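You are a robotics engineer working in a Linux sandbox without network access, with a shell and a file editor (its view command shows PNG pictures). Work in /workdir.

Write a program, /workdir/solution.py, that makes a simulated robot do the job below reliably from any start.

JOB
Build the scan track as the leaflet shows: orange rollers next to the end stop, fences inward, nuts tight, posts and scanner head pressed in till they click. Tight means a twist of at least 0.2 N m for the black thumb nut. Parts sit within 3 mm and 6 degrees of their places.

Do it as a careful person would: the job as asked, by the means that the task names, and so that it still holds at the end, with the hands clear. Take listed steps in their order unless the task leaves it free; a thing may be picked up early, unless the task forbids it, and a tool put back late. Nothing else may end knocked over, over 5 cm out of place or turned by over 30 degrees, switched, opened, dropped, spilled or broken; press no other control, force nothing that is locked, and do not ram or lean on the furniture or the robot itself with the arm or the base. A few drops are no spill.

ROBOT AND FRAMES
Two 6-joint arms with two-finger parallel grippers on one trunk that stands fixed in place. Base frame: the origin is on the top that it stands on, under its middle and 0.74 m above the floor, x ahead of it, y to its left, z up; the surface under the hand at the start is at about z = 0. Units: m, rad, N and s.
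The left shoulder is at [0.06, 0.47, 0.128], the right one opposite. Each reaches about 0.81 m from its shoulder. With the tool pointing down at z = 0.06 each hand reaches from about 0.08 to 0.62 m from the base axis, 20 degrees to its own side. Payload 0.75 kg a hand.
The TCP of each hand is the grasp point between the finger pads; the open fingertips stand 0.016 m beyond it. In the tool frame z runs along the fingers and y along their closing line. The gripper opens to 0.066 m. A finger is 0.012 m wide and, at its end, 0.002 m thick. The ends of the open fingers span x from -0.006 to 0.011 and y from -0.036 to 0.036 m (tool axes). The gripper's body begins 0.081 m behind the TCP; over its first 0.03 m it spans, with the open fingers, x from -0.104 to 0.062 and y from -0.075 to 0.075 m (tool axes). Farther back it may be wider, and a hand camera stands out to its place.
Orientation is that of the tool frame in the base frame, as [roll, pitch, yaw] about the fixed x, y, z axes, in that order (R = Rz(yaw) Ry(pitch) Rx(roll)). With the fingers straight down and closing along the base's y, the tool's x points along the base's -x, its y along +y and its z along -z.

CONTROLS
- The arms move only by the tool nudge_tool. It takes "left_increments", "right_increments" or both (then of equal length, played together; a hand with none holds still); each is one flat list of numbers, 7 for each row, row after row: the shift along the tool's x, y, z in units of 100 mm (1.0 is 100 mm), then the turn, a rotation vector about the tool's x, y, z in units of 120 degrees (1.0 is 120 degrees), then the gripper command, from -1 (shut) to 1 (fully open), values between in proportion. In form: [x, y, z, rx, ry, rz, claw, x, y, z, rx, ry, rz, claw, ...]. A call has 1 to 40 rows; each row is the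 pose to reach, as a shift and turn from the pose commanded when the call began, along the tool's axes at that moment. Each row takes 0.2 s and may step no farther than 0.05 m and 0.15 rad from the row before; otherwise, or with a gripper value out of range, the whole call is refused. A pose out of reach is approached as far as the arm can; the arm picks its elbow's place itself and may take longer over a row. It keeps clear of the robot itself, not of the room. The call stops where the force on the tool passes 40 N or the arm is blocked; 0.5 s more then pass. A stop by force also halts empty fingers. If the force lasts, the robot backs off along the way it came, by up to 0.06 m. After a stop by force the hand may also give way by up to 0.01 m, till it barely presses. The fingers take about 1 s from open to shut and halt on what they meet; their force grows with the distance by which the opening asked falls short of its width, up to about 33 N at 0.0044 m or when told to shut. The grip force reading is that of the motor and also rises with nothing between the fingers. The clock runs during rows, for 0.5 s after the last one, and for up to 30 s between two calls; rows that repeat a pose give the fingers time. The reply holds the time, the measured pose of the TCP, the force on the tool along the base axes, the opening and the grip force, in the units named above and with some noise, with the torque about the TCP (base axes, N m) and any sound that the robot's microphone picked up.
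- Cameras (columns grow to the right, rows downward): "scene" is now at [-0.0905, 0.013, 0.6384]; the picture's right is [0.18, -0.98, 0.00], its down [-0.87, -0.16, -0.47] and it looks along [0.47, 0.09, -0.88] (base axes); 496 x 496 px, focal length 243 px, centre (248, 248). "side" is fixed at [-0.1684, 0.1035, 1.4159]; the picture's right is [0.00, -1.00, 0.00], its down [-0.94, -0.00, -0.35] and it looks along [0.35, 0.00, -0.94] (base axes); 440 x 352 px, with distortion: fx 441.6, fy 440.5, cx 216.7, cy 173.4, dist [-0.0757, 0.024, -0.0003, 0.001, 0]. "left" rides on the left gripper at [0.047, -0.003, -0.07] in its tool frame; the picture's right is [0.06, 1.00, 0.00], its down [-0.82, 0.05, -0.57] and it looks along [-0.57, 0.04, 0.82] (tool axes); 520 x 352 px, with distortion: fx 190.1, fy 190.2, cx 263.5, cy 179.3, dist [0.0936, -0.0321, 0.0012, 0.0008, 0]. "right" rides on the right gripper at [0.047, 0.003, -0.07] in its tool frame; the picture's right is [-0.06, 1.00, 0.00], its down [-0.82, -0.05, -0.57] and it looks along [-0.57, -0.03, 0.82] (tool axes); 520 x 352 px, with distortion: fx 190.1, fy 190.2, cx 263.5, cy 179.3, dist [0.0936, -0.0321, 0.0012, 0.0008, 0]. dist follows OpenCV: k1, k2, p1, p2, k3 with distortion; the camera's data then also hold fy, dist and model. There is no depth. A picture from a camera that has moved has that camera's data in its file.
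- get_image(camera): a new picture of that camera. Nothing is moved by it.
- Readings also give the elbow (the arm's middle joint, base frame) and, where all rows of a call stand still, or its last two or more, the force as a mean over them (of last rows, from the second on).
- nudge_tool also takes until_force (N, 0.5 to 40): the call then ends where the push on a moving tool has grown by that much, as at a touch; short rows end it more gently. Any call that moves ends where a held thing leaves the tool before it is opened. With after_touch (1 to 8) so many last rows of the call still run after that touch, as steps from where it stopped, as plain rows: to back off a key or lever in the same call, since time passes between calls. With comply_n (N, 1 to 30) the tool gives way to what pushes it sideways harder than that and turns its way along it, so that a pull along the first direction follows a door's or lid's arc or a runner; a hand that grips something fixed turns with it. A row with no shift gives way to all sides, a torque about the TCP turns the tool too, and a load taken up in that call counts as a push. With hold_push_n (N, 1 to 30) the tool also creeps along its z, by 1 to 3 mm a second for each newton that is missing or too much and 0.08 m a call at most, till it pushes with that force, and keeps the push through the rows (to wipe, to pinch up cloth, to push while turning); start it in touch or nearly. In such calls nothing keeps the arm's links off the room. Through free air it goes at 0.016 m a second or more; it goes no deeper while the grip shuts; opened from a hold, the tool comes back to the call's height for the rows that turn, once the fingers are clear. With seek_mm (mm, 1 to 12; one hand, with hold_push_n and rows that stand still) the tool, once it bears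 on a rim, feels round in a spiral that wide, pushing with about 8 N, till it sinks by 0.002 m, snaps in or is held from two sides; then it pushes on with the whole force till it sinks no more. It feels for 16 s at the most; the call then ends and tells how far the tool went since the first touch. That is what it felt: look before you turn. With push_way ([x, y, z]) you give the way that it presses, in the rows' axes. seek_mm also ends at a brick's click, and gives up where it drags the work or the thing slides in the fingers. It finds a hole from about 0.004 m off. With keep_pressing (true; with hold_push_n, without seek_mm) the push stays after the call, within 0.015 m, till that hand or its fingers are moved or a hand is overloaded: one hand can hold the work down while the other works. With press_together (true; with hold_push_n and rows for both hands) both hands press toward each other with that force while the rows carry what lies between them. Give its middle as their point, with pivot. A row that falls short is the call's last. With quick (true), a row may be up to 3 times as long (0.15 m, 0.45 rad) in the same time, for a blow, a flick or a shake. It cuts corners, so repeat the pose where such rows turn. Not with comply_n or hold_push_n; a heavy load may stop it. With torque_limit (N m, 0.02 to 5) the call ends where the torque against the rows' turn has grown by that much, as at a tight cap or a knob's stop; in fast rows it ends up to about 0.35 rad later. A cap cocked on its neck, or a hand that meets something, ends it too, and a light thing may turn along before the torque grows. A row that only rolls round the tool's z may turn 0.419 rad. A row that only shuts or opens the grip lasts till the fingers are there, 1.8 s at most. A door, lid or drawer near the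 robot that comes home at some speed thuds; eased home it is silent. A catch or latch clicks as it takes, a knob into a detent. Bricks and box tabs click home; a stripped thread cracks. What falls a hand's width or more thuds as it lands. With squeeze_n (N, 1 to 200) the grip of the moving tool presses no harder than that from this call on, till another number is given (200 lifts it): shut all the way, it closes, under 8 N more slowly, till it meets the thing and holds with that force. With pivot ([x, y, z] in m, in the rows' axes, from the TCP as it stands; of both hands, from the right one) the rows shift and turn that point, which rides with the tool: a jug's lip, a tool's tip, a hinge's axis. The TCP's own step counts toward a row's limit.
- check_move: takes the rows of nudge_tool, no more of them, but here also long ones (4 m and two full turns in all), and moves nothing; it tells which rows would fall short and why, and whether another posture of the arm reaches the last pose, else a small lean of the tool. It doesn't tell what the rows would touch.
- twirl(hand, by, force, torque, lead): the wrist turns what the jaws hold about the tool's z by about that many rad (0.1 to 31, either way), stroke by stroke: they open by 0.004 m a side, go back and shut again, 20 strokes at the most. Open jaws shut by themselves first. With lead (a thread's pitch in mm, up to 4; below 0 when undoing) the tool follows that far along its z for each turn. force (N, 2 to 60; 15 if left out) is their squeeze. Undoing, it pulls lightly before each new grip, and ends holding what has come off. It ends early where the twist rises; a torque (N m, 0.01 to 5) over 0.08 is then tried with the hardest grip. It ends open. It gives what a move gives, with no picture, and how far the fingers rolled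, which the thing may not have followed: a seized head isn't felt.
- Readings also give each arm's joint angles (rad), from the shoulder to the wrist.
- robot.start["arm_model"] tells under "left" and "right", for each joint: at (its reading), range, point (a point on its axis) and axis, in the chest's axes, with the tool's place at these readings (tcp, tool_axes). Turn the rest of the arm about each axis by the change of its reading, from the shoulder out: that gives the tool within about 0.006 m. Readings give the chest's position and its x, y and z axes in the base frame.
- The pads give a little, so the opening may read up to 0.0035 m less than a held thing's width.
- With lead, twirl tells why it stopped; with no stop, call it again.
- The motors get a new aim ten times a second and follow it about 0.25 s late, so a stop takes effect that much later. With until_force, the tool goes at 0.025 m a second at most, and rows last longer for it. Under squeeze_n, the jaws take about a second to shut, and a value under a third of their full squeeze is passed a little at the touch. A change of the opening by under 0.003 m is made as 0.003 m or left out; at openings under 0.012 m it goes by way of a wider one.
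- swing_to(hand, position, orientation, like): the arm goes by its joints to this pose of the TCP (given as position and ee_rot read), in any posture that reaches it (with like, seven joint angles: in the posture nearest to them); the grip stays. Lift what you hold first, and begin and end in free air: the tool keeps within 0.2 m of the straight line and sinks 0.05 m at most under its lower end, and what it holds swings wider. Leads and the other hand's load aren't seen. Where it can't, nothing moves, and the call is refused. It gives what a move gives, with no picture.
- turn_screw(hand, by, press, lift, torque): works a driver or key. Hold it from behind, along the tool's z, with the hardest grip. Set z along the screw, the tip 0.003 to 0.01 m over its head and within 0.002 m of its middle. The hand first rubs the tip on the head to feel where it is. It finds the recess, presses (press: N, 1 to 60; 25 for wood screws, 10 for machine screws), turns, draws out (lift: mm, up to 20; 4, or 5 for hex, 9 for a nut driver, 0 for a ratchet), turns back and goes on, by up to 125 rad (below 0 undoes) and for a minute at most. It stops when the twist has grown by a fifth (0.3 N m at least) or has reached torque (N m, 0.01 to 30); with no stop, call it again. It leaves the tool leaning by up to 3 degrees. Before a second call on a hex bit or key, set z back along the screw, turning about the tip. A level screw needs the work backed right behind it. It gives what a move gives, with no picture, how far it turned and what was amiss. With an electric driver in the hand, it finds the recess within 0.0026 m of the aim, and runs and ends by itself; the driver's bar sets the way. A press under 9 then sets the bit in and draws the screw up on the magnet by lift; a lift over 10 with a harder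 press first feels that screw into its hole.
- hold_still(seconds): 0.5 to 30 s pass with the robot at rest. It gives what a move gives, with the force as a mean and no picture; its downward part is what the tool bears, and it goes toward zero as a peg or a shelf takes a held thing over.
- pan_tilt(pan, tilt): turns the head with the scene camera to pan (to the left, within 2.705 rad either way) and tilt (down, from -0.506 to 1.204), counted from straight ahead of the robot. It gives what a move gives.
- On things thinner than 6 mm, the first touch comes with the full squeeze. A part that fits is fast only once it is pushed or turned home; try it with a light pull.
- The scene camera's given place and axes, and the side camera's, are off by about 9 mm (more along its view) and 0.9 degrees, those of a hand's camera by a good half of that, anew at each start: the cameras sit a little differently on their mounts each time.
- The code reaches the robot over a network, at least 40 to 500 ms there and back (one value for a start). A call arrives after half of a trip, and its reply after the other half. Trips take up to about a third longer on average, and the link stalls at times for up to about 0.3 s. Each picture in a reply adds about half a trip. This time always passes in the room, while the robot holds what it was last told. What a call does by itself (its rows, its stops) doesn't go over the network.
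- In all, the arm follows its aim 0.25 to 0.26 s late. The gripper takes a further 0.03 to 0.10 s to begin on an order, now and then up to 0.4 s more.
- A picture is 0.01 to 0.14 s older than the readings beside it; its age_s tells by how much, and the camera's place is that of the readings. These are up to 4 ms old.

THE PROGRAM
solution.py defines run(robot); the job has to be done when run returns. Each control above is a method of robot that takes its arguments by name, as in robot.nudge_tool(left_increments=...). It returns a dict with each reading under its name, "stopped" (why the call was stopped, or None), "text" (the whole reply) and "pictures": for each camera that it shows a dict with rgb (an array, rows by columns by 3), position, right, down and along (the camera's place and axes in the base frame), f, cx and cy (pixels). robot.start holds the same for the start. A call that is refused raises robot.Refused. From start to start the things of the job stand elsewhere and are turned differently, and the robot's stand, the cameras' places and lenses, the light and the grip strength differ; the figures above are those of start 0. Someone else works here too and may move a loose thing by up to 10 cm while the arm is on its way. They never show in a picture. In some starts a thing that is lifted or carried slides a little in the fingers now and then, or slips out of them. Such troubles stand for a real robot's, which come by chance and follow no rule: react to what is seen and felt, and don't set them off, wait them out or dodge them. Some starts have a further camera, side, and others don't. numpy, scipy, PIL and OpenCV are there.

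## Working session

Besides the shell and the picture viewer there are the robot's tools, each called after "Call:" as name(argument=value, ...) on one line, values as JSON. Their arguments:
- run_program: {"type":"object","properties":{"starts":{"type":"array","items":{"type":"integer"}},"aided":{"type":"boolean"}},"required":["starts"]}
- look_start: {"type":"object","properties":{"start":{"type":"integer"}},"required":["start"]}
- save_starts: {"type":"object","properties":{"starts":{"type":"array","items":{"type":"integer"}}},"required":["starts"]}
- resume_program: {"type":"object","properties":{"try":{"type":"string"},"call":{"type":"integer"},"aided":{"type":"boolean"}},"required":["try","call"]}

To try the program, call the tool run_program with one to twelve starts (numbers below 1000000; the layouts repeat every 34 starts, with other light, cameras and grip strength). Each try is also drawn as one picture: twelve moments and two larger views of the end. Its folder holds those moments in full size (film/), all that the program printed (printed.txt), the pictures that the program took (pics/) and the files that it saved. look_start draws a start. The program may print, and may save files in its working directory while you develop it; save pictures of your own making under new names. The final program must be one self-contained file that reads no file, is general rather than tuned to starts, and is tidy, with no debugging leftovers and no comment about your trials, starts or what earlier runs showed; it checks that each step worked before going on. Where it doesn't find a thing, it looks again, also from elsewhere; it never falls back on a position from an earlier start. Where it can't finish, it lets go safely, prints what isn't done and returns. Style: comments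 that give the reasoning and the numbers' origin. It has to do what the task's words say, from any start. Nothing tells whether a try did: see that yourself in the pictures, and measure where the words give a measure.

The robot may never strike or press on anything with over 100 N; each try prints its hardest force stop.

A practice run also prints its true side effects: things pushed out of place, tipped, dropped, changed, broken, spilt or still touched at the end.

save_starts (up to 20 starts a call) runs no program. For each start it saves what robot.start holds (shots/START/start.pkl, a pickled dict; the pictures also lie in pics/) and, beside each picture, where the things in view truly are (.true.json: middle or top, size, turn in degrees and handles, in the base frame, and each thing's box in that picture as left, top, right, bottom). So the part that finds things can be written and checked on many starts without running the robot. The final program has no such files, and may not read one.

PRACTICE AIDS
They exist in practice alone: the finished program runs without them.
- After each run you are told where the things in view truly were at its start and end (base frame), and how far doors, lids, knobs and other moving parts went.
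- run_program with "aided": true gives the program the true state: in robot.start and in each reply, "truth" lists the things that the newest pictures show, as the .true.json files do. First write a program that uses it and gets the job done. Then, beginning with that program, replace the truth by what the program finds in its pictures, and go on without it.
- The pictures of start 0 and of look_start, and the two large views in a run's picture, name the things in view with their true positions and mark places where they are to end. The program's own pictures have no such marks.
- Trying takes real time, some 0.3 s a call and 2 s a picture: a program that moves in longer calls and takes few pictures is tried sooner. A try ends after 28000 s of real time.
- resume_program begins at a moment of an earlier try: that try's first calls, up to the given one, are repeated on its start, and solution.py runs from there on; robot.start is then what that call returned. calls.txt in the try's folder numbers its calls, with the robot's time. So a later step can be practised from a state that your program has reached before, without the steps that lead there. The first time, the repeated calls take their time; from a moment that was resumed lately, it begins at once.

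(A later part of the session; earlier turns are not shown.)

```bash
cd /workdir && ls -la . src dev tools runs
```

```text
.:
total 48
drwxr-xr-x 10 agent agent 4096 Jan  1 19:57 .
drwxr-xr-x 22 root  root  4096 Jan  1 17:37 ..
drwxr-xr-x  2 agent agent 4096 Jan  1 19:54 dev
drwxr-xr-x  2 agent agent 4096 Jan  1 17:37 pics
drwxr-xr-x 10 agent agent 4096 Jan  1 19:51 runs
drwxr-xr-x 36 agent agent 4096 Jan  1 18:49 shots
-rw-r--r--  1 agent agent 3780 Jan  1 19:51 solution.py
drwxr-xr-x  2 agent agent 4096 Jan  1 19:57 src
drwxr-xr-x  3 agent agent 4096 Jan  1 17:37 start0
drwxr-xr-x  2 agent agent 4096 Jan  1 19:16 tools
drwxr-xr-x  2 agent agent 4096 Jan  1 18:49 view

dev:
total 516
drwxr-xr-x  2 agent agent   4096 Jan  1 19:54 .
drwxr-xr-x 10 agent agent   4096 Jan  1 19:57 ..
-rw-r--r--  1 agent agent 374845 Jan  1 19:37 C5.pkl
-rw-r--r--  1 agent agent   5044 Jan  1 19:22 Ts.pkl
-rw-r--r--  1 agent agent   4798 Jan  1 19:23 Ts2.pkl
-rw-r--r--  1 agent agent   1678 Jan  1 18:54 base0.py
-rw-r--r--  1 agent agent  33112 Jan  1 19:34 cal.pkl
-rw-r--r--  1 agent agent   1501 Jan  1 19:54 col.py
-rw-r--r--  1 agent agent   2689 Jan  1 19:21 f1.py
-rw-r--r--  1 agent agent    595 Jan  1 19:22 f2.py
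-rw-r--r--  1 agent agent   1798 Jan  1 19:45 fr1.py
-rw-r--r--  1 agent agent    758 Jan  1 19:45 fr2.py
-rw-r--r--  1 agent agent   1115 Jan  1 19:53 fr3.py
-rw-r--r--  1 agent agent    385 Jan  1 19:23 k1.py
-rw-r--r--  1 agent agent   1705 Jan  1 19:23 k2.py
-rw-r--r--  1 agent agent    776 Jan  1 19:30 k3.py
-rw-r--r--  1 agent agent   1109 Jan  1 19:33 k4.py
-rw-r--r--  1 agent agent    313 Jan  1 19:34 k5.py
-rw-r--r--  1 agent agent   1931 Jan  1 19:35 k6.py
-rw-r--r--  1 agent agent   2186 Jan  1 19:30 kin0.py
-rw-r--r--  1 agent agent   1309 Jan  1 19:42 lay.py
-rw-r--r--  1 agent agent   1038 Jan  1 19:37 m1.py
-rw-r--r--  1 agent agent   4619 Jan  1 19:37 m2.py
-rw-r--r--  1 agent agent   1118 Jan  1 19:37 m3.py
-rw-r--r--  1 agent agent   9847 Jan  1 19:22 vis0.py

runs:
total 40
drwxr-xr-x 10 agent agent 4096 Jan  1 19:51 .
drwxr-xr-x 10 agent agent 4096 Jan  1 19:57 ..
drwxr-xr-x  4 agent agent 4096 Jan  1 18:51 003_start0
drwxr-xr-x  4 agent agent 4096 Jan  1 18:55 004_start0
drwxr-xr-x  4 agent agent 4096 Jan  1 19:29 005_start0
drwxr-xr-x  4 agent agent 4096 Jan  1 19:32 006_start16
drwxr-xr-x  4 agent agent 4096 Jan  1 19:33 006_start5
drwxr-xr-x  4 agent agent 4096 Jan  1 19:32 006_start8
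drwxr-xr-x  4 agent agent 4096 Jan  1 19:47 007_start0
drwxr-xr-x  4 agent agent 4096 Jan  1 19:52 008_start0

src:
total 56
drwxr-xr-x  2 agent agent  4096 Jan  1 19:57 .
drwxr-xr-x 10 agent agent  4096 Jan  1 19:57 ..
-rw-r--r--  1 agent agent  3014 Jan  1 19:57 00_geometry.py
-rw-r--r--  1 agent agent 10171 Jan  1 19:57 10_arm.py
-rw-r--r--  1 agent agent 17726 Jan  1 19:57 20_vision.py
-rw-r--r--  1 agent agent 11225 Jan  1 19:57 30_kit.py

tools:
total 20
drwxr-xr-x  2 agent agent 4096 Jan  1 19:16 .
drwxr-xr-x 10 agent agent 4096 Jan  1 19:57 ..
-rw-r--r--  1 agent agent  788 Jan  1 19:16 crop.py
-rw-r--r--  1 agent agent  638 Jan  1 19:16 mont.py
-rw-r--r--  1 agent agent  263 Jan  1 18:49 up.py
```

```bash
cd /workdir && cat src/00_geometry.py src/10_arm.py
```

```text
"""Builds the scan track in the leaflet's order.

The arms' readings are some degrees off, while the parts have about a millimetre of play. So both
arms are first calibrated on pictures of the track frame. Each part is then found by its colour,
measured by fitting its edges in a close picture, measured again in the fingers, lowered into its
seat in small felt steps, and checked in one more picture.

Lengths are in mm and angles in rad; a pose is a 4x4 matrix, or a stack of them.
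"""
import itertools

import cv2
import numpy as np
from scipy.optimize import least_squares
from scipy.spatial import ConvexHull
from scipy.spatial.transform import Rotation

X, Y, Z = 0, 1, 2
DEG = np.pi / 180
UP = np.array([0.0, 0.0, 1.0])


class Trouble(Exception):
    """A step that did not work out."""


# ---------------------------------------------------------------------------------- geometry

def turn(axis, angle):
    angle = np.asarray(angle, float)
    pose = np.tile(np.eye(4), angle.shape + (1, 1))
    i, j = (axis + 1) % 3, (axis + 2) % 3
    pose[..., i, i] = pose[..., j, j] = np.cos(angle)
    pose[..., j, i] = np.sin(angle)
    pose[..., i, j] = -np.sin(angle)
    return pose


def shift(x=0.0, y=0.0, z=0.0):
    x, y, z = np.broadcast_arrays(x, y, z)
    pose = np.tile(np.eye(4), x.shape + (1, 1))
    pose[..., :3, 3] = np.stack([x, y, z], -1)
    return pose


def invert(pose):
    return np.linalg.inv(pose)


def apply(pose, points):
    return points @ np.swapaxes(pose[..., :3, :3], -1, -2) + pose[..., None, :3, 3]


def from_step(step):
    """The pose of a step: a shift and a rotation vector, six numbers."""
    step = np.asarray(step, float)
    pose = shift(step[..., 0], step[..., 1], step[..., 2])
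    pose[..., :3, :3] = Rotation.from_rotvec(step[..., 3:]).as_matrix()
    return pose


def step_between(start, end):
    """The step from one pose to another, along the axes of the first."""
    pose = invert(start) @ end
    return np.concatenate([pose[..., :3, 3], Rotation.from_matrix(pose[..., :3, :3]).as_rotvec()], -1)


def norm(vectors):
    return np.linalg.norm(vectors, axis=-1)


def apart(first, second):
    return norm(first[..., :3, 3] - second[..., :3, 3])


def raised(pose, height):
    return shift(z=height) @ pose


def doubt(pose, side, height, yaw, tilt):
    """Covariance of a step from the pose, given deviations about the room's axes (mm, degrees)."""
    axes = np.kron(np.eye(2), pose[:3, :3].T)
    return axes @ np.diag(np.square([side, side, height, tilt * DEG, tilt * DEG, yaw * DEG])) @ axes.T


def lattice(*axes):
    return np.array(list(itertools.product(*axes)), float)


def spread(low, high, pitch):
    """Evenly spaced values from low to high, no more than about a pitch apart."""
    count = int(round((high - low) / pitch)) + 1
    return np.linspace(low, high, count) if count > 1 else np.array([(low + high) / 2])


# The tool with its fingers down, closing along y; the hand's camera is on the tool's +x side.
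DOWN = turn(Y, np.pi)


# -------------------------------------------------------------------------------------- arms

# The chain of the arm model in the start readings: each joint's offset from the last, and its axis.
CHAIN = (((0, 0, 0), Z), ((0, 0, 0), Y), ((59.55, 0, 300), Y), ((0, 0, 300), Z), ((0, 0, 0), Y), ((0, 0, 0), Z))
WRIST_TO_TCP = 199.7
UPPER_ARM, FOREARM = np.hypot(59.55, 300), 300.0
STRAIGHT_ELBOW = np.arctan2(59.55, 300)
# Inside the joints' ranges, and off the two singular postures (straight elbow, straight wrist).
LOWEST_JOINTS = np.array([-2.2, -1.2, STRAIGHT_ELBOW + 0.24, -1.7, 0.3, -2.9])
HIGHEST_JOINTS = np.array([2.2, 1.17, 2.75, 1.7, 2.14, 2.9])
OPEN = 66.0
# How far an arm differs from its model, as deviations: joint zeros, the foot's shift and tilt,
# and the camera's seat. They follow from the errors that the robot's description states.
ARM_DOUBT = np.array([3 * DEG] * 6 + [5.0] * 3 + [0.5 * DEG] * 2 + [5.0] * 3 + [0.4 * DEG] * 3)


def link_poses(foot, joints):
    """The pose after each joint, and last that of the tool."""
    poses = [foot]
    for index, (offset, axis) in enumerate(CHAIN):
        poses.append(poses[-1] @ shift(*offset) @ turn(axis, joints[..., index]))
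    return poses[1:] + [poses[-1] @ shift(z=WRIST_TO_TCP)]


def solve_joints(foot, tool):
    """The joints for a tool pose, elbow up. Out of reach, the elbow comes out straight."""
    tool = invert(foot) @ tool
    wrist = tool[..., :3, 3] - WRIST_TO_TCP * tool[..., :3, 2]
    waist = np.arctan2(wrist[..., 1], wrist[..., 0])
    out, up = np.hypot(wrist[..., 0], wrist[..., 1]), wrist[..., 2]
    bend = np.arccos(np.clip((out ** 2 + up ** 2 - UPPER_ARM ** 2 - FOREARM ** 2) / (2 * UPPER_ARM * FOREARM), -1, 1))
    lean = np.arctan2(out, up) - np.arctan2(FOREARM * np.sin(bend), UPPER_ARM + FOREARM * np.cos(bend))
    rest = turn(Y, -lean - bend) @ turn(Z, -waist) @ tool
    return np.stack([waist, lean - STRAIGHT_ELBOW, bend + STRAIGHT_ELBOW,
                     np.arctan2(rest[..., 1, 2], rest[..., 0, 2]), np.arccos(np.clip(rest[..., 2, 2], -1, 1)),
                     np.arctan2(rest[..., 2, 1], -rest[..., 2, 0])], -1)


def camera_pose(data):
    left, _, right = np.linalg.svd(np.array([data["right"], data["down"], data["along"]]).T)
    pose = shift(*(1000 * np.array(data["position"])))
    pose[:3, :3] = left @ right
    return pose


class Arm:
    """One arm. "Joints" are always as the motors read them; "tool" and "camera" are true poses."""

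    def __init__(self, robot, hand):
        self.robot, self.hand = robot, hand
        self.side = 1 if hand == "left" else -1
        chest = np.array(robot.start["chest position"])
        self.foot = shift(*(1000 * (chest + robot.start["arm_model"][hand]["point"][1])))
        self.error = np.zeros(len(ARM_DOUBT))
        self.read(robot.start)
        self.mount = invert(self.read_pose) @ camera_pose(robot.start["pictures"][hand])
        self.aim = self.joints.copy()       # the commanded joints, from which rows are counted
        self.aim_known = False
        self.opening = OPEN                 # the commanded opening
        # How far the aim must lead each joint to move it backward or forward, against friction
        # and sag. These are first guesses from the stated sag; every fine move refines them.
        self.lead = np.array([[-0.3, -1.3, -1.1, -0.3, -0.2, -0.3], [0.3, -0.2, -0.1, 0.3, 0.2, 0.3]]) * DEG
        # Waist turned outward and hand high: clear of the work, the other arm and the head's view.
        self.parking = np.array([0.3 * self.side, -0.2, 1.75, 0.0, 1.6, 0.0])

    def read(self, reply):
        self.reply = reply
        self.read_pose = shift(*(1000 * np.array(reply[self.hand + "_position"])))
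        self.read_pose[:3, :3] = Rotation.from_euler("xyz", reply[self.hand + "_ee_rot"]).as_matrix()
        self.joints = solve_joints(self.foot, self.read_pose)
        self.gap = 1000 * reply[self.hand + "_finger_gap"]
        self.force = np.array(reply[self.hand + "_contact_force"])

    def true_foot(self, error):
        return self.foot @ from_step(np.r_[error[6:11], 0])

    def links(self, joints, error=None):
        error = self.error if error is None else error
        return link_poses(self.true_foot(error), joints + error[:6])

    def tool(self, joints=None):
        return self.links(self.joints if joints is None else joints)[-1]

    def camera(self, joints=None, error=None):
        error = self.error if error is None else error
        return self.links(self.joints if joints is None else joints, error)[-1] @ self.mount @ from_step(error[11:])

    def solve(self, tool):
        """The joints that put the tool at a pose, and whether they are allowed."""
        true = solve_joints(self.true_foot(self.error), tool)
        joints = true - self.error[:6]
        allowed = ((joints >= LOWEST_JOINTS) & (joints <= HIGHEST_JOINTS)).all(-1)
        return joints, allowed & (true[..., 2] > STRAIGHT_ELBOW + 0.1)

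    def solve_leaning(self, tool):
        """The joints for the TCP's place, with the tool leant toward the shoulder as far as need be."""
        way = tool[:3, 3] - self.foot[:3, 3]
        pivot = shift(*tool[:3, 3]) @ turn(Z, np.arctan2(way[1], way[0]))
        joints, allowed = self.solve(pivot @ turn(Y, -np.arange(60) * DEG) @ invert(pivot) @ tool)
        return joints[allowed.argmax()] if allowed.any() else None

    def jacobian(self):
        poses = self.links(self.joints)
        axes = np.array([pose[:3, axis] for pose, (_, axis) in zip(poses, CHAIN)])
        levers = poses[-1][:3, 3] - np.array([pose[:3, 3] for pose in poses[:-1]])
        return np.hstack([np.cross(axes, levers), axes]).T

    def play(self, aims, rest=1, pace=1.0, **options):
        """Command the joints through these aims and rest there for some rows; False if it was stopped."""
        rows = []
        for start, end in zip([self.aim] + list(aims), aims):
            for count in itertools.count(1):
                joints = np.linspace(start, end, count + 1)
                tools = link_poses(self.foot, joints)[-1]
                steps = step_between(tools[:-1], tools[1:])
                # A row may step 50 mm and 0.15 rad.
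                if norm(steps[:, :3]).max() < 47 * pace and norm(steps[:, 3:]).max() < 0.145 * pace:
                    break
            rows.extend(joints[1:])
        rows.extend([rows[-1]] * rest)
        for first in range(0, len(rows), 40):
            joints = np.array([self.aim] + rows[first:first + 40])
            tools = link_poses(self.foot, joints)[-1]
            steps = step_between(tools[0], tools[1:]) / np.repeat([100, 120 * DEG], 3)
            increments = np.c_[steps, np.full(len(steps), 2 * self.opening / OPEN - 1)]
            self.read(self.robot.nudge_tool(**{self.hand + "_increments": increments.ravel().tolist()}, **options))
            self.aim = joints[-1]
            if self.reply["stopped"]:
                self.lose_aim()
                return False
        return True

    def lose_aim(self):
        """After a stop or one of the robot's own skills, the command lies about where the tool is."""
        self.aim, self.aim_known = self.joints.copy(), False

    def fix_aim(self):
        """In free air, make the commanded pose known again: only swing_to takes an absolute one."""
        if not self.aim_known:
            aim = np.clip(self.joints + self.lead.mean(0), LOWEST_JOINTS, HIGHEST_JOINTS)
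            tool = link_poses(self.foot, aim)[-1]
            like = np.insert(aim * [-self.side, 1, 1, -self.side, 1, -self.side], 2, 0)
            try:
                self.read(self.robot.swing_to(
                    hand=self.hand, position=(tool[:3, 3] / 1000).tolist(),
                    orientation=Rotation.from_matrix(tool[:3, :3]).as_euler("xyz").tolist(), like=like.tolist()))
            except self.robot.Refused:
                return
            self.aim, self.aim_known = aim, not self.reply["stopped"]

    def sweep(self, path, rest=1):
        """A coarse move through free air."""
        if not self.play([joints + self.lead.mean(0) for joints in path], rest):
            raise Trouble(f"the {self.hand} arm was stopped on its way: {self.reply['stopped']}")

    def glide(self, tool, learn=True, rest=1, **options):
        """A fine, straight move. The aim leads each joint by its friction; False if it was stopped."""
        start = self.tool()
        way = step_between(start, tool)
        count = int(max(norm(way[:3]) / 12, norm(way[3:]) / 0.05)) + 1
        path, _ = self.solve(start @ from_step(np.linspace(0, 1, count + 1)[1:, None] * way))
        if np.abs(path[-1] - self.joints).max() > 1.0 or apart(self.tool(path[-1]), tool) > 3:
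            raise Trouble(f"the {self.hand} arm cannot reach on in a straight line")
        travel = path[-1] - self.joints
        forward, each = (travel > 0).astype(int), np.arange(6)
        moving = np.abs(travel) > 0.06 * DEG      # less than this the motors do not resolve
        lead = np.where(moving, self.lead[forward, each], np.clip(self.aim - self.joints, *self.lead))
        if not self.play(list(path + lead), rest, **options):
            return False
        if learn:
            short = np.clip(np.where(moving, path[-1] - self.joints, 0), -DEG, DEG)
            self.lead[forward, each] += 0.7 * short
            self.lead[1 - forward, each] += 0.3 * short
            self.lead.sort(0)
        return True

    def settle(self, tool, point=(0, 0, 0), within=0.8, tries=4):
        """Glide to a pose until a point that rides on the tool is over its place; gives the miss."""
        point = np.array([point], float)
        for _ in range(tries):
            if not self.glide(tool):
                raise Trouble(f"the {self.hand} hand met something: {self.reply['stopped']}")
            miss = (apply(self.tool(), point) - apply(tool, point))[0]
            if norm(miss[:2]) < within and abs(miss[2]) < 2 * within:
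                break
        return miss

    def set_fingers(self, opening, **options):
        self.opening = float(np.clip(opening, 0, OPEN))
        return self.play([self.aim], rest=1, **options)
```

```bash
cd /workdir && cat src/20_vision.py
```

```text
# ------------------------------------------------------------------------------------ vision

# Hue (degrees), its tolerance, and the least and most saturation of each colour, in the plane of
# log(red / green) and log(blue / green) with the grey table as zero. Measured on the parts.
HUES = {"blue": (152, 25, 0.25, 2.0), "orange": (-52, 14, 0.75, 3.0), "red": (-5, 20, 0.5, 3.0),
        "yellow": (-81, 12, 0.7, 4.0), "wood": (-53, 22, 0.2, 0.75), "green": (-138, 30, 0.3, 3.0)}


def ramp(values, low, high):
    return np.clip((values - low) / (high - low), 0, 1)


class Picture:
    """A picture with its camera's true pose, the table's grey in it, and a mask of what the robot hides."""

    def __init__(self, data, pose, grey=None):
        self.rgb = np.asarray(data["rgb"])[..., :3]
        self.size = np.array(self.rgb.shape[1::-1])
        self.pose, self.grey = pose, grey
        self.focus = np.array([data["f"], data.get("fy", data["f"])])
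        self.centre = np.array([data["cx"], data["cy"]])
        self.lens = np.array(data.get("dist", np.zeros(5)), float)
        self.hidden = np.zeros(self.rgb.shape[:2], bool)
        # The square root evens out the grain, so that edges on dark parts count as well.
        self.smooth = cv2.GaussianBlur(np.sqrt(255 * self.rgb.astype(np.float32)), (0, 0), 0.7)
        self.maps = {}

    def pixels(self, local):
        """Where points given in the camera's frame show (OpenCV's lens model)."""
        depth = np.maximum(local[..., 2], 1.0)
        x, y = local[..., 0] / depth, local[..., 1] / depth
        square = np.minimum(x * x + y * y, 3.0)
        k1, k2, p1, p2 = self.lens[:4]
        gain = 1 + k1 * square + k2 * square * square
        return np.stack([x * gain + 2 * p1 * x * y + p2 * (square + 2 * x * x),
                         y * gain + 2 * p2 * x * y + p1 * (square + 2 * y * y)], -1) * self.focus + self.centre

    def project(self, pose, points):
        return self.pixels(apply(invert(self.pose) @ pose, points))

    def on_level(self, pixels, height):
        """The points at a height that show at these pixels."""
        rays = np.c_[(pixels - self.centre) / self.focus, np.ones(len(pixels))] * 100
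        for _ in range(8):
            rays[:, :2] += (pixels - self.pixels(rays)) / self.focus * 90
        rays = rays @ self.pose[:3, :3].T
        return self.pose[:3, 3] + rays * ((height - self.pose[2, 3]) / np.minimum(rays[:, 2], -1e-6))[:, None]

    def index(self, pixels):
        """Rows and columns of pixels, and which of them are in view."""
        whole = np.rint(np.clip(pixels, -9, 9999)).astype(np.int32)
        seen = ((whole > 2) & (whole < self.size - 3)).all(-1)
        whole[~seen] = 0
        return whole[..., 1], whole[..., 0], seen & ~self.hidden[whole[..., 1], whole[..., 0]]

    def hide(self, pose, solids, margin):
        """Mask the convex hull of each set of points."""
        mask = np.zeros(self.hidden.shape, np.uint8)
        for points in solids:
            outline = np.clip(self.project(pose, points), -3000, 3000).astype(np.int32)
            cv2.fillConvexPoly(mask, cv2.convexHull(outline), 1)
        self.hidden |= cv2.dilate(mask, cv2.getStructuringElement(cv2.MORPH_ELLIPSE, (2 * margin + 1,) * 2)) > 0

    def table_grey(self):
        """The table's colour: it is the commonest bright, unsaturated one in front of the robot."""
        rows, columns, seen = self.index(self.project(np.eye(4), lattice(range(50, 550, 10), range(-400, 400, 10), [0])))
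        if seen.sum() < 200:
            rows, columns, seen = *np.nonzero(~self.hidden), slice(None)
        colours = self.rgb[rows[seen], columns[seen]] + 4.0
        colours = colours[np.ptp(np.log(colours), axis=1) < 0.45]
        return np.median(colours[colours.sum(1) >= np.median(colours.sum(1))], 0)

    def colour(self, name):
        """How well each pixel has a colour, from 0 to 1."""
        if name not in self.maps:
            logs = np.log((cv2.GaussianBlur(self.rgb.astype(np.float32), (0, 0), 0.5) + 4) / self.grey)
            red, blue, light = logs[..., 0] - logs[..., 1], logs[..., 2] - logs[..., 1], logs.mean(2)
            saturation = np.hypot(red, blue)
            plain = ramp(saturation, 0.3, 0.18)
            if name in HUES:
                hue, tolerance, least, most = HUES[name]
                off = np.abs((np.arctan2(blue, red) / DEG - hue + 180) % 360 - 180)
                match = (ramp(off, 1.4 * tolerance, 0.7 * tolerance) * ramp(saturation, 0.7 * least, 1.2 * least)
                         * ramp(saturation, 1.2 * most, 0.8 * most))
            else:
                # Light varies over the table, so brightness is taken against the neighbourhood's.
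                around = cv2.medianBlur(np.clip(128 + 60 * light, 0, 255).astype(np.uint8), 41)
                light = light - np.maximum((around - 128.0) / 60, -0.35)
                rough = cv2.blur(norm(np.stack(np.gradient(cv2.GaussianBlur(light, (0, 0), 0.8)), -1)), (3, 3))
                match = plain * {"black": ramp(light, -0.45, -0.8), "white": ramp(light, -0.05, 0.2),
                                 "steel": ramp(rough, 0.015, 0.05) * ramp(light, -1.2, -0.8),
                                 "table": ramp(light, -0.5, -0.35) * ramp(rough, 0.06, 0.04)}[name]
            self.maps[name] = match.astype(np.float32)
        return self.maps[name]

    def edge_map(self, reach):
        """For eight directions, how clearly an edge across that direction runs within some pixels."""
        if reach not in self.maps:
            across = cv2.Sobel(self.smooth, cv2.CV_32F, 1, 0) / 8
            down = cv2.Sobel(self.smooth, cv2.CV_32F, 0, 1) / 8
            xx, xy, yy = (across * across).sum(2), (across * down).sum(2), (down * down).sum(2)
            strength, direction = (xx + yy) / (xx + yy + 36), 0.5 * np.arctan2(2 * xy, xx - yy)
            disc = cv2.getStructuringElement(cv2.MORPH_ELLIPSE, (2 * reach - 1,) * 2)
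            self.maps[reach] = np.array([
                cv2.GaussianBlur(cv2.dilate(strength * np.cos(direction - np.float32(k * np.pi / 8)) ** 8, disc),
                                 (0, 0), 0.7 * reach) for k in range(8)])
        return self.maps[reach]

    def edges_along(self, pixels, normals, reach):
        """Offsets and clarity of the four strongest edges on a short line through each pixel."""
        offsets = np.arange(-reach - 1, reach + 1.01, 0.5)
        profile = 0
        for beside in (-1, 0, 1):
            line = (pixels + beside * normals[:, ::-1] * [-1, 1])[:, None] + offsets[:, None] * normals[:, None]
            profile += cv2.remap(self.smooth, line.astype(np.float32), None, cv2.INTER_LINEAR,
                                 borderMode=cv2.BORDER_REPLICATE) / 3
        slope = norm(profile[:, 2:] - profile[:, :-2])
        before, here, after = slope[:, :-2], slope[:, 1:-1], slope[:, 2:]
        peaks = np.where((here > before) & (here >= after) & (here > 2), here / (here + 8), 0)
        places = offsets[2:-2] + 0.25 * (before - after) / np.minimum(before - 2 * here + after, -1e-6)
        best = np.argsort(-peaks, 1)[:, :4]
        return np.take_along_axis(places, best, 1), np.take_along_axis(peaks, best, 1)


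class Shape:
    """A rigid thing: edges to look for, convex solids that hide edges, and rounded boxes to keep clear of."""

    def __init__(self):
        self.lines, self.rings, self.rods, self.solids, self.blocks = [], [], [], [], []

    def line(self, *corners):
        corners = np.array(corners, float)
        self.lines += list(zip(corners[:-1], corners[1:]))

    def ring(self, centre, radius, axis=Z):
        self.rings.append((np.array(centre, float), radius, axis))

    def solid(self, corners):
        self.solids.append(np.unique(np.round(ConvexHull(corners).equations, 5), axis=0))

    def block(self, low, high, radius=0.0):
        low, high = np.minimum(low, high), np.maximum(low, high)
        self.blocks.append(((low + high) / 2, np.maximum((high - low) / 2 - radius, 0), radius))

    def box(self, low, high):
        corners = lattice(*zip(low, high))
        self.lines += [(a, b) for a, b in itertools.combinations(corners, 2) if (a != b).sum() == 1]
        self.solid(corners)
        self.block(low, high)

    def rod(self, start, radius, length, axis=Z, rims=(0, 1)):
        start, (along, u, v) = np.array(start, float), np.roll(np.eye(3), -axis, 0)
        self.rods.append((start, radius, length, along))
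        for end in rims:
            self.ring(start + end * length * along, radius, axis)
        rim = start + radius * 0.99 * np.array([np.cos(a) * u + np.sin(a) * v for a in np.arange(16) * np.pi / 8])
        self.solid(np.r_[rim, rim + length * along])
        self.block(start - radius * (u + v), start + radius * (u + v) + length * along, min(radius, length / 2))

    def edge_points(self, eye, pitch):
        """Points on the edges and on the rods' outlines as seen from the eye, with their directions."""
        lines, points, directions = list(self.lines), [], []
        for start, radius, length, along in self.rods:
            toward = eye - start - along * (along @ (eye - start))
            near = min(radius / max(norm(toward), 1e-6), 0.999)
            toward /= max(norm(toward), 1e-6)
            for side in (1, -1):
                foot = start + radius * (near * toward + side * np.sqrt(1 - near ** 2) * np.cross(along, toward))
                lines.append((foot, foot + length * along))
        for start, end in lines:
            count = max(1, int(norm(end - start) / pitch))
            points.append(np.linspace(start, end, count + 2)[1:-1])
            directions.append(np.tile((end - start) / norm(end - start), (count, 1)))
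        for centre, radius, axis in self.rings:
            _, u, v = np.roll(np.eye(3), -axis, 0)
            angles = np.linspace(0, 2 * np.pi, max(8, int(8 * radius / pitch)), endpoint=False)[:, None]
            points.append(centre + radius * (np.cos(angles) * u + np.sin(angles) * v))
            directions.append(np.cos(angles) * v - np.sin(angles) * u)
        return np.concatenate(points), np.concatenate(directions)

    def hides(self, eye, points):
        hidden = np.zeros(len(points), bool)
        for planes in self.solids:
            closing = (points - eye) @ planes[:, :3].T + 1e-9
            crossing = -(planes[:, :3] @ eye + planes[:, 3] + 0.2) / closing
            hidden |= np.where(closing < 0, crossing, 0).max(1) < np.minimum(np.where(closing > 0, crossing, 1).min(1), 1)
        return hidden


class Outline:
    """The edge points of a shape that a picture should show, given the other things that may hide them."""

    def __init__(self, picture, shape, pose, others=()):
        eye = (invert(pose) @ picture.pose)[:3, 3]
        points, directions = shape.edge_points(eye, max(1.2, 2.5 * norm(eye) / picture.focus[0]))
        local = apply(invert(picture.pose) @ pose, points)
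        pixels = picture.pixels(local)
        tangents = picture.project(pose, points + 0.1 * directions) - pixels
        end_on = norm(tangents) * local[:, 2] < 0.03 * picture.focus[0]
        keep = np.flatnonzero(picture.index(pixels)[2] & (local[:, 2] > 20) & ~end_on)
        keep = keep[~shape.hides(eye, points[keep])]
        for other, place in others:
            keep = keep[~other.hides((invert(place) @ picture.pose)[:3, 3], apply(invert(place) @ pose, points[keep]))]
        self.points, self.pixels = points[keep], pixels[keep]
        self.normals = tangents[keep, ::-1] * [-1, 1] / norm(tangents[keep])[:, None]


class Fit:
    """A fitted pose, its score (the edges' mean clarity) and the information that the edges gave."""

    def __init__(self, pose, score=0.0, information=np.zeros((6, 6)), count=0):
        self.pose, self.score, self.information, self.count = pose, score, information, count


def fit_edges(picture, shape, pose, prior, covariance, others=()):
    """Pull a shape's edges onto the picture's by robust least squares, held by what was known before."""
    stiffness = np.linalg.inv(covariance)
    for reach, width in ((6, 2.5), (4, 1.4), (3, 0.9)):
        outline = Outline(picture, shape, pose, others)
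        if len(outline.points) < 10:
            return Fit(pose)
        places, clarity = picture.edges_along(outline.pixels, outline.normals, reach)
        each = np.arange(len(places))
        for _ in range(4):
            pixels = picture.project(pose, outline.points)
            misses = ((pixels - outline.pixels) * outline.normals).sum(1)[:, None] - places
            weights = clarity / (1 + (misses / width) ** 2) ** 2
            miss, weight = misses[each, weights.argmax(1)], weights.max(1)
            slopes = np.stack([((picture.project(pose, outline.points + 0.01 * axis) - pixels) * outline.normals).sum(1)
                               for axis in np.eye(3)], 1) / 0.01
            slopes = np.c_[slopes, np.cross(outline.points, slopes)]
            # Neighbouring points share their errors, so each counts as good to only 1 px.
            information = slopes.T @ (slopes * weight[:, None])
            pull = slopes.T @ (weight * miss) + stiffness @ step_between(prior, pose)
            pose = pose @ from_step(-np.linalg.solve(information + stiffness, pull))
    return Fit(pose, weight.mean(), information, len(weight))


def scatter(covariance, count):
    return np.random.default_rng(count).multivariate_normal(np.zeros(6), covariance, count, method="eigh")


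def colour_score(picture, kind, poses):
    """How well poses put a thing's coloured points on their colours, and its surroundings off them."""
    total = 0
    for colour, weight, points in kind.patches:
        rows, columns, seen = picture.index(picture.project(poses, points))
        # Points out of view count as undecided.
        total += weight * np.where(seen, picture.colour(colour)[rows, columns], 0.3).mean(-1)
    return total


def measure(picture, kind, prior, covariance, others=()):
    """The best pose near a prior one: a random search that narrows down, then edge fits of its winners."""
    outline = Outline(picture, kind.shape, prior, others)
    if len(outline.points) < 10:
        return Fit(prior)
    some = np.linspace(0, len(outline.points) - 1, min(200, len(outline.points))).astype(int)
    points = outline.points[some]
    directions = np.rint(np.arctan2(*outline.normals[some].T[::-1]) * 8 / np.pi).astype(int) % 8
    blur = norm(picture.project(prior @ from_step(scatter(covariance, 40)), points) - outline.pixels[some]).mean()
    steps = scatter(covariance, int(np.clip(300 * blur, 400, 8000)))
    for reach, narrowing in ((4, 0.25), (4, 0.15), (2, 0.08), (1, 0))[(0 if blur > 6 else 2):]:
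        poses = prior @ from_step(steps)
        rows, columns, seen = picture.index(picture.project(poses, points))
        score = np.where(seen, picture.edge_map(reach)[directions, rows, columns], 0.2).mean(1)
        score += 0.3 * colour_score(picture, kind, poses)
        score -= 0.003 * (steps @ np.linalg.inv(covariance) * steps).sum(1)
        winners = steps[np.argsort(-score)[:30]]
        steps = np.repeat(winners, 25, 0) + narrowing * scatter(covariance, 750)
    starts = [prior] + list(prior @ from_step(winners[[0, 1, 10]]))
    fits = [fit_edges(picture, kind.shape, pose, prior, covariance, others) for pose in starts]
    return max(fits, key=lambda fit: fit.score + 0.3 * colour_score(picture, kind, fit.pose))


def detect(picture, kind, count, allowed, others=()):
    """Up to count things of a kind that rest on the table where allowed(points) holds, best first."""
    colour, _, anchors = kind.patches[0]
    pixels = np.argwhere((picture.colour(colour) > 0.5) & ~picture.hidden)[:, ::-1].astype(float)
    random, guesses = np.random.default_rng(0), []
    for rest in kind.rests:
        # Each guess puts some point of that colour on some pixel of that colour.
        chosen = apply(rest, anchors)
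        seeds = picture.on_level(pixels, chosen[:, 2].mean())
        seeds = seeds[allowed(seeds)]
        if len(seeds):
            draws = int(np.clip(40 * len(seeds), 2000, 30000))
            seeds, chosen = seeds[random.integers(len(seeds), size=draws)], chosen[random.integers(len(chosen), size=draws)]
            guesses.append(shift(seeds[:, 0], seeds[:, 1]) @ turn(Z, random.uniform(0, 2 * np.pi, draws))
                           @ shift(-chosen[:, 0], -chosen[:, 1]) @ rest)
    if not guesses:
        return []
    guesses = np.concatenate(guesses)
    scores = np.concatenate([colour_score(picture, kind, some) for some in np.array_split(guesses, 10)])
    found = []
    for _ in range(count + 4):
        if scores.max() < 0.2:
            break
        pose = guesses[scores.argmax()]
        for side, yaw in ((8, 6), (4, 3), (2, 1)):
            near = pose @ from_step(scatter(doubt(pose, side, 0, yaw, 0), 400))
            pose = near[colour_score(picture, kind, near).argmax()]
        scores[kind.overlap(guesses[scores.argmax()], guesses) | kind.overlap(pose, guesses)] = 0
        # Colour alone does not tell a thing's two ends apart.
        ends = [pose, shift(*pose[:3, 3]) @ turn(Z, np.pi) @ shift(*-pose[:3, 3]) @ pose][:1 + kind.has_ends]
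        fit = max((measure(picture, kind, end, doubt(end, 5, 2, 2, 0.7), others) for end in ends), key=lambda f: f.score)
        fit.score *= max(colour_score(picture, kind, fit.pose), 0)
        if fit.score > kind.least_found and allowed(fit.pose[None, :3, 3])[0]:
            found.append(fit)
    kept = []
    for fit in sorted(found, key=lambda f: -f.score):
        if not any(kind.overlap(fit.pose, other.pose) for other in kept):
            kept.append(fit)
    return kept[:count]
```

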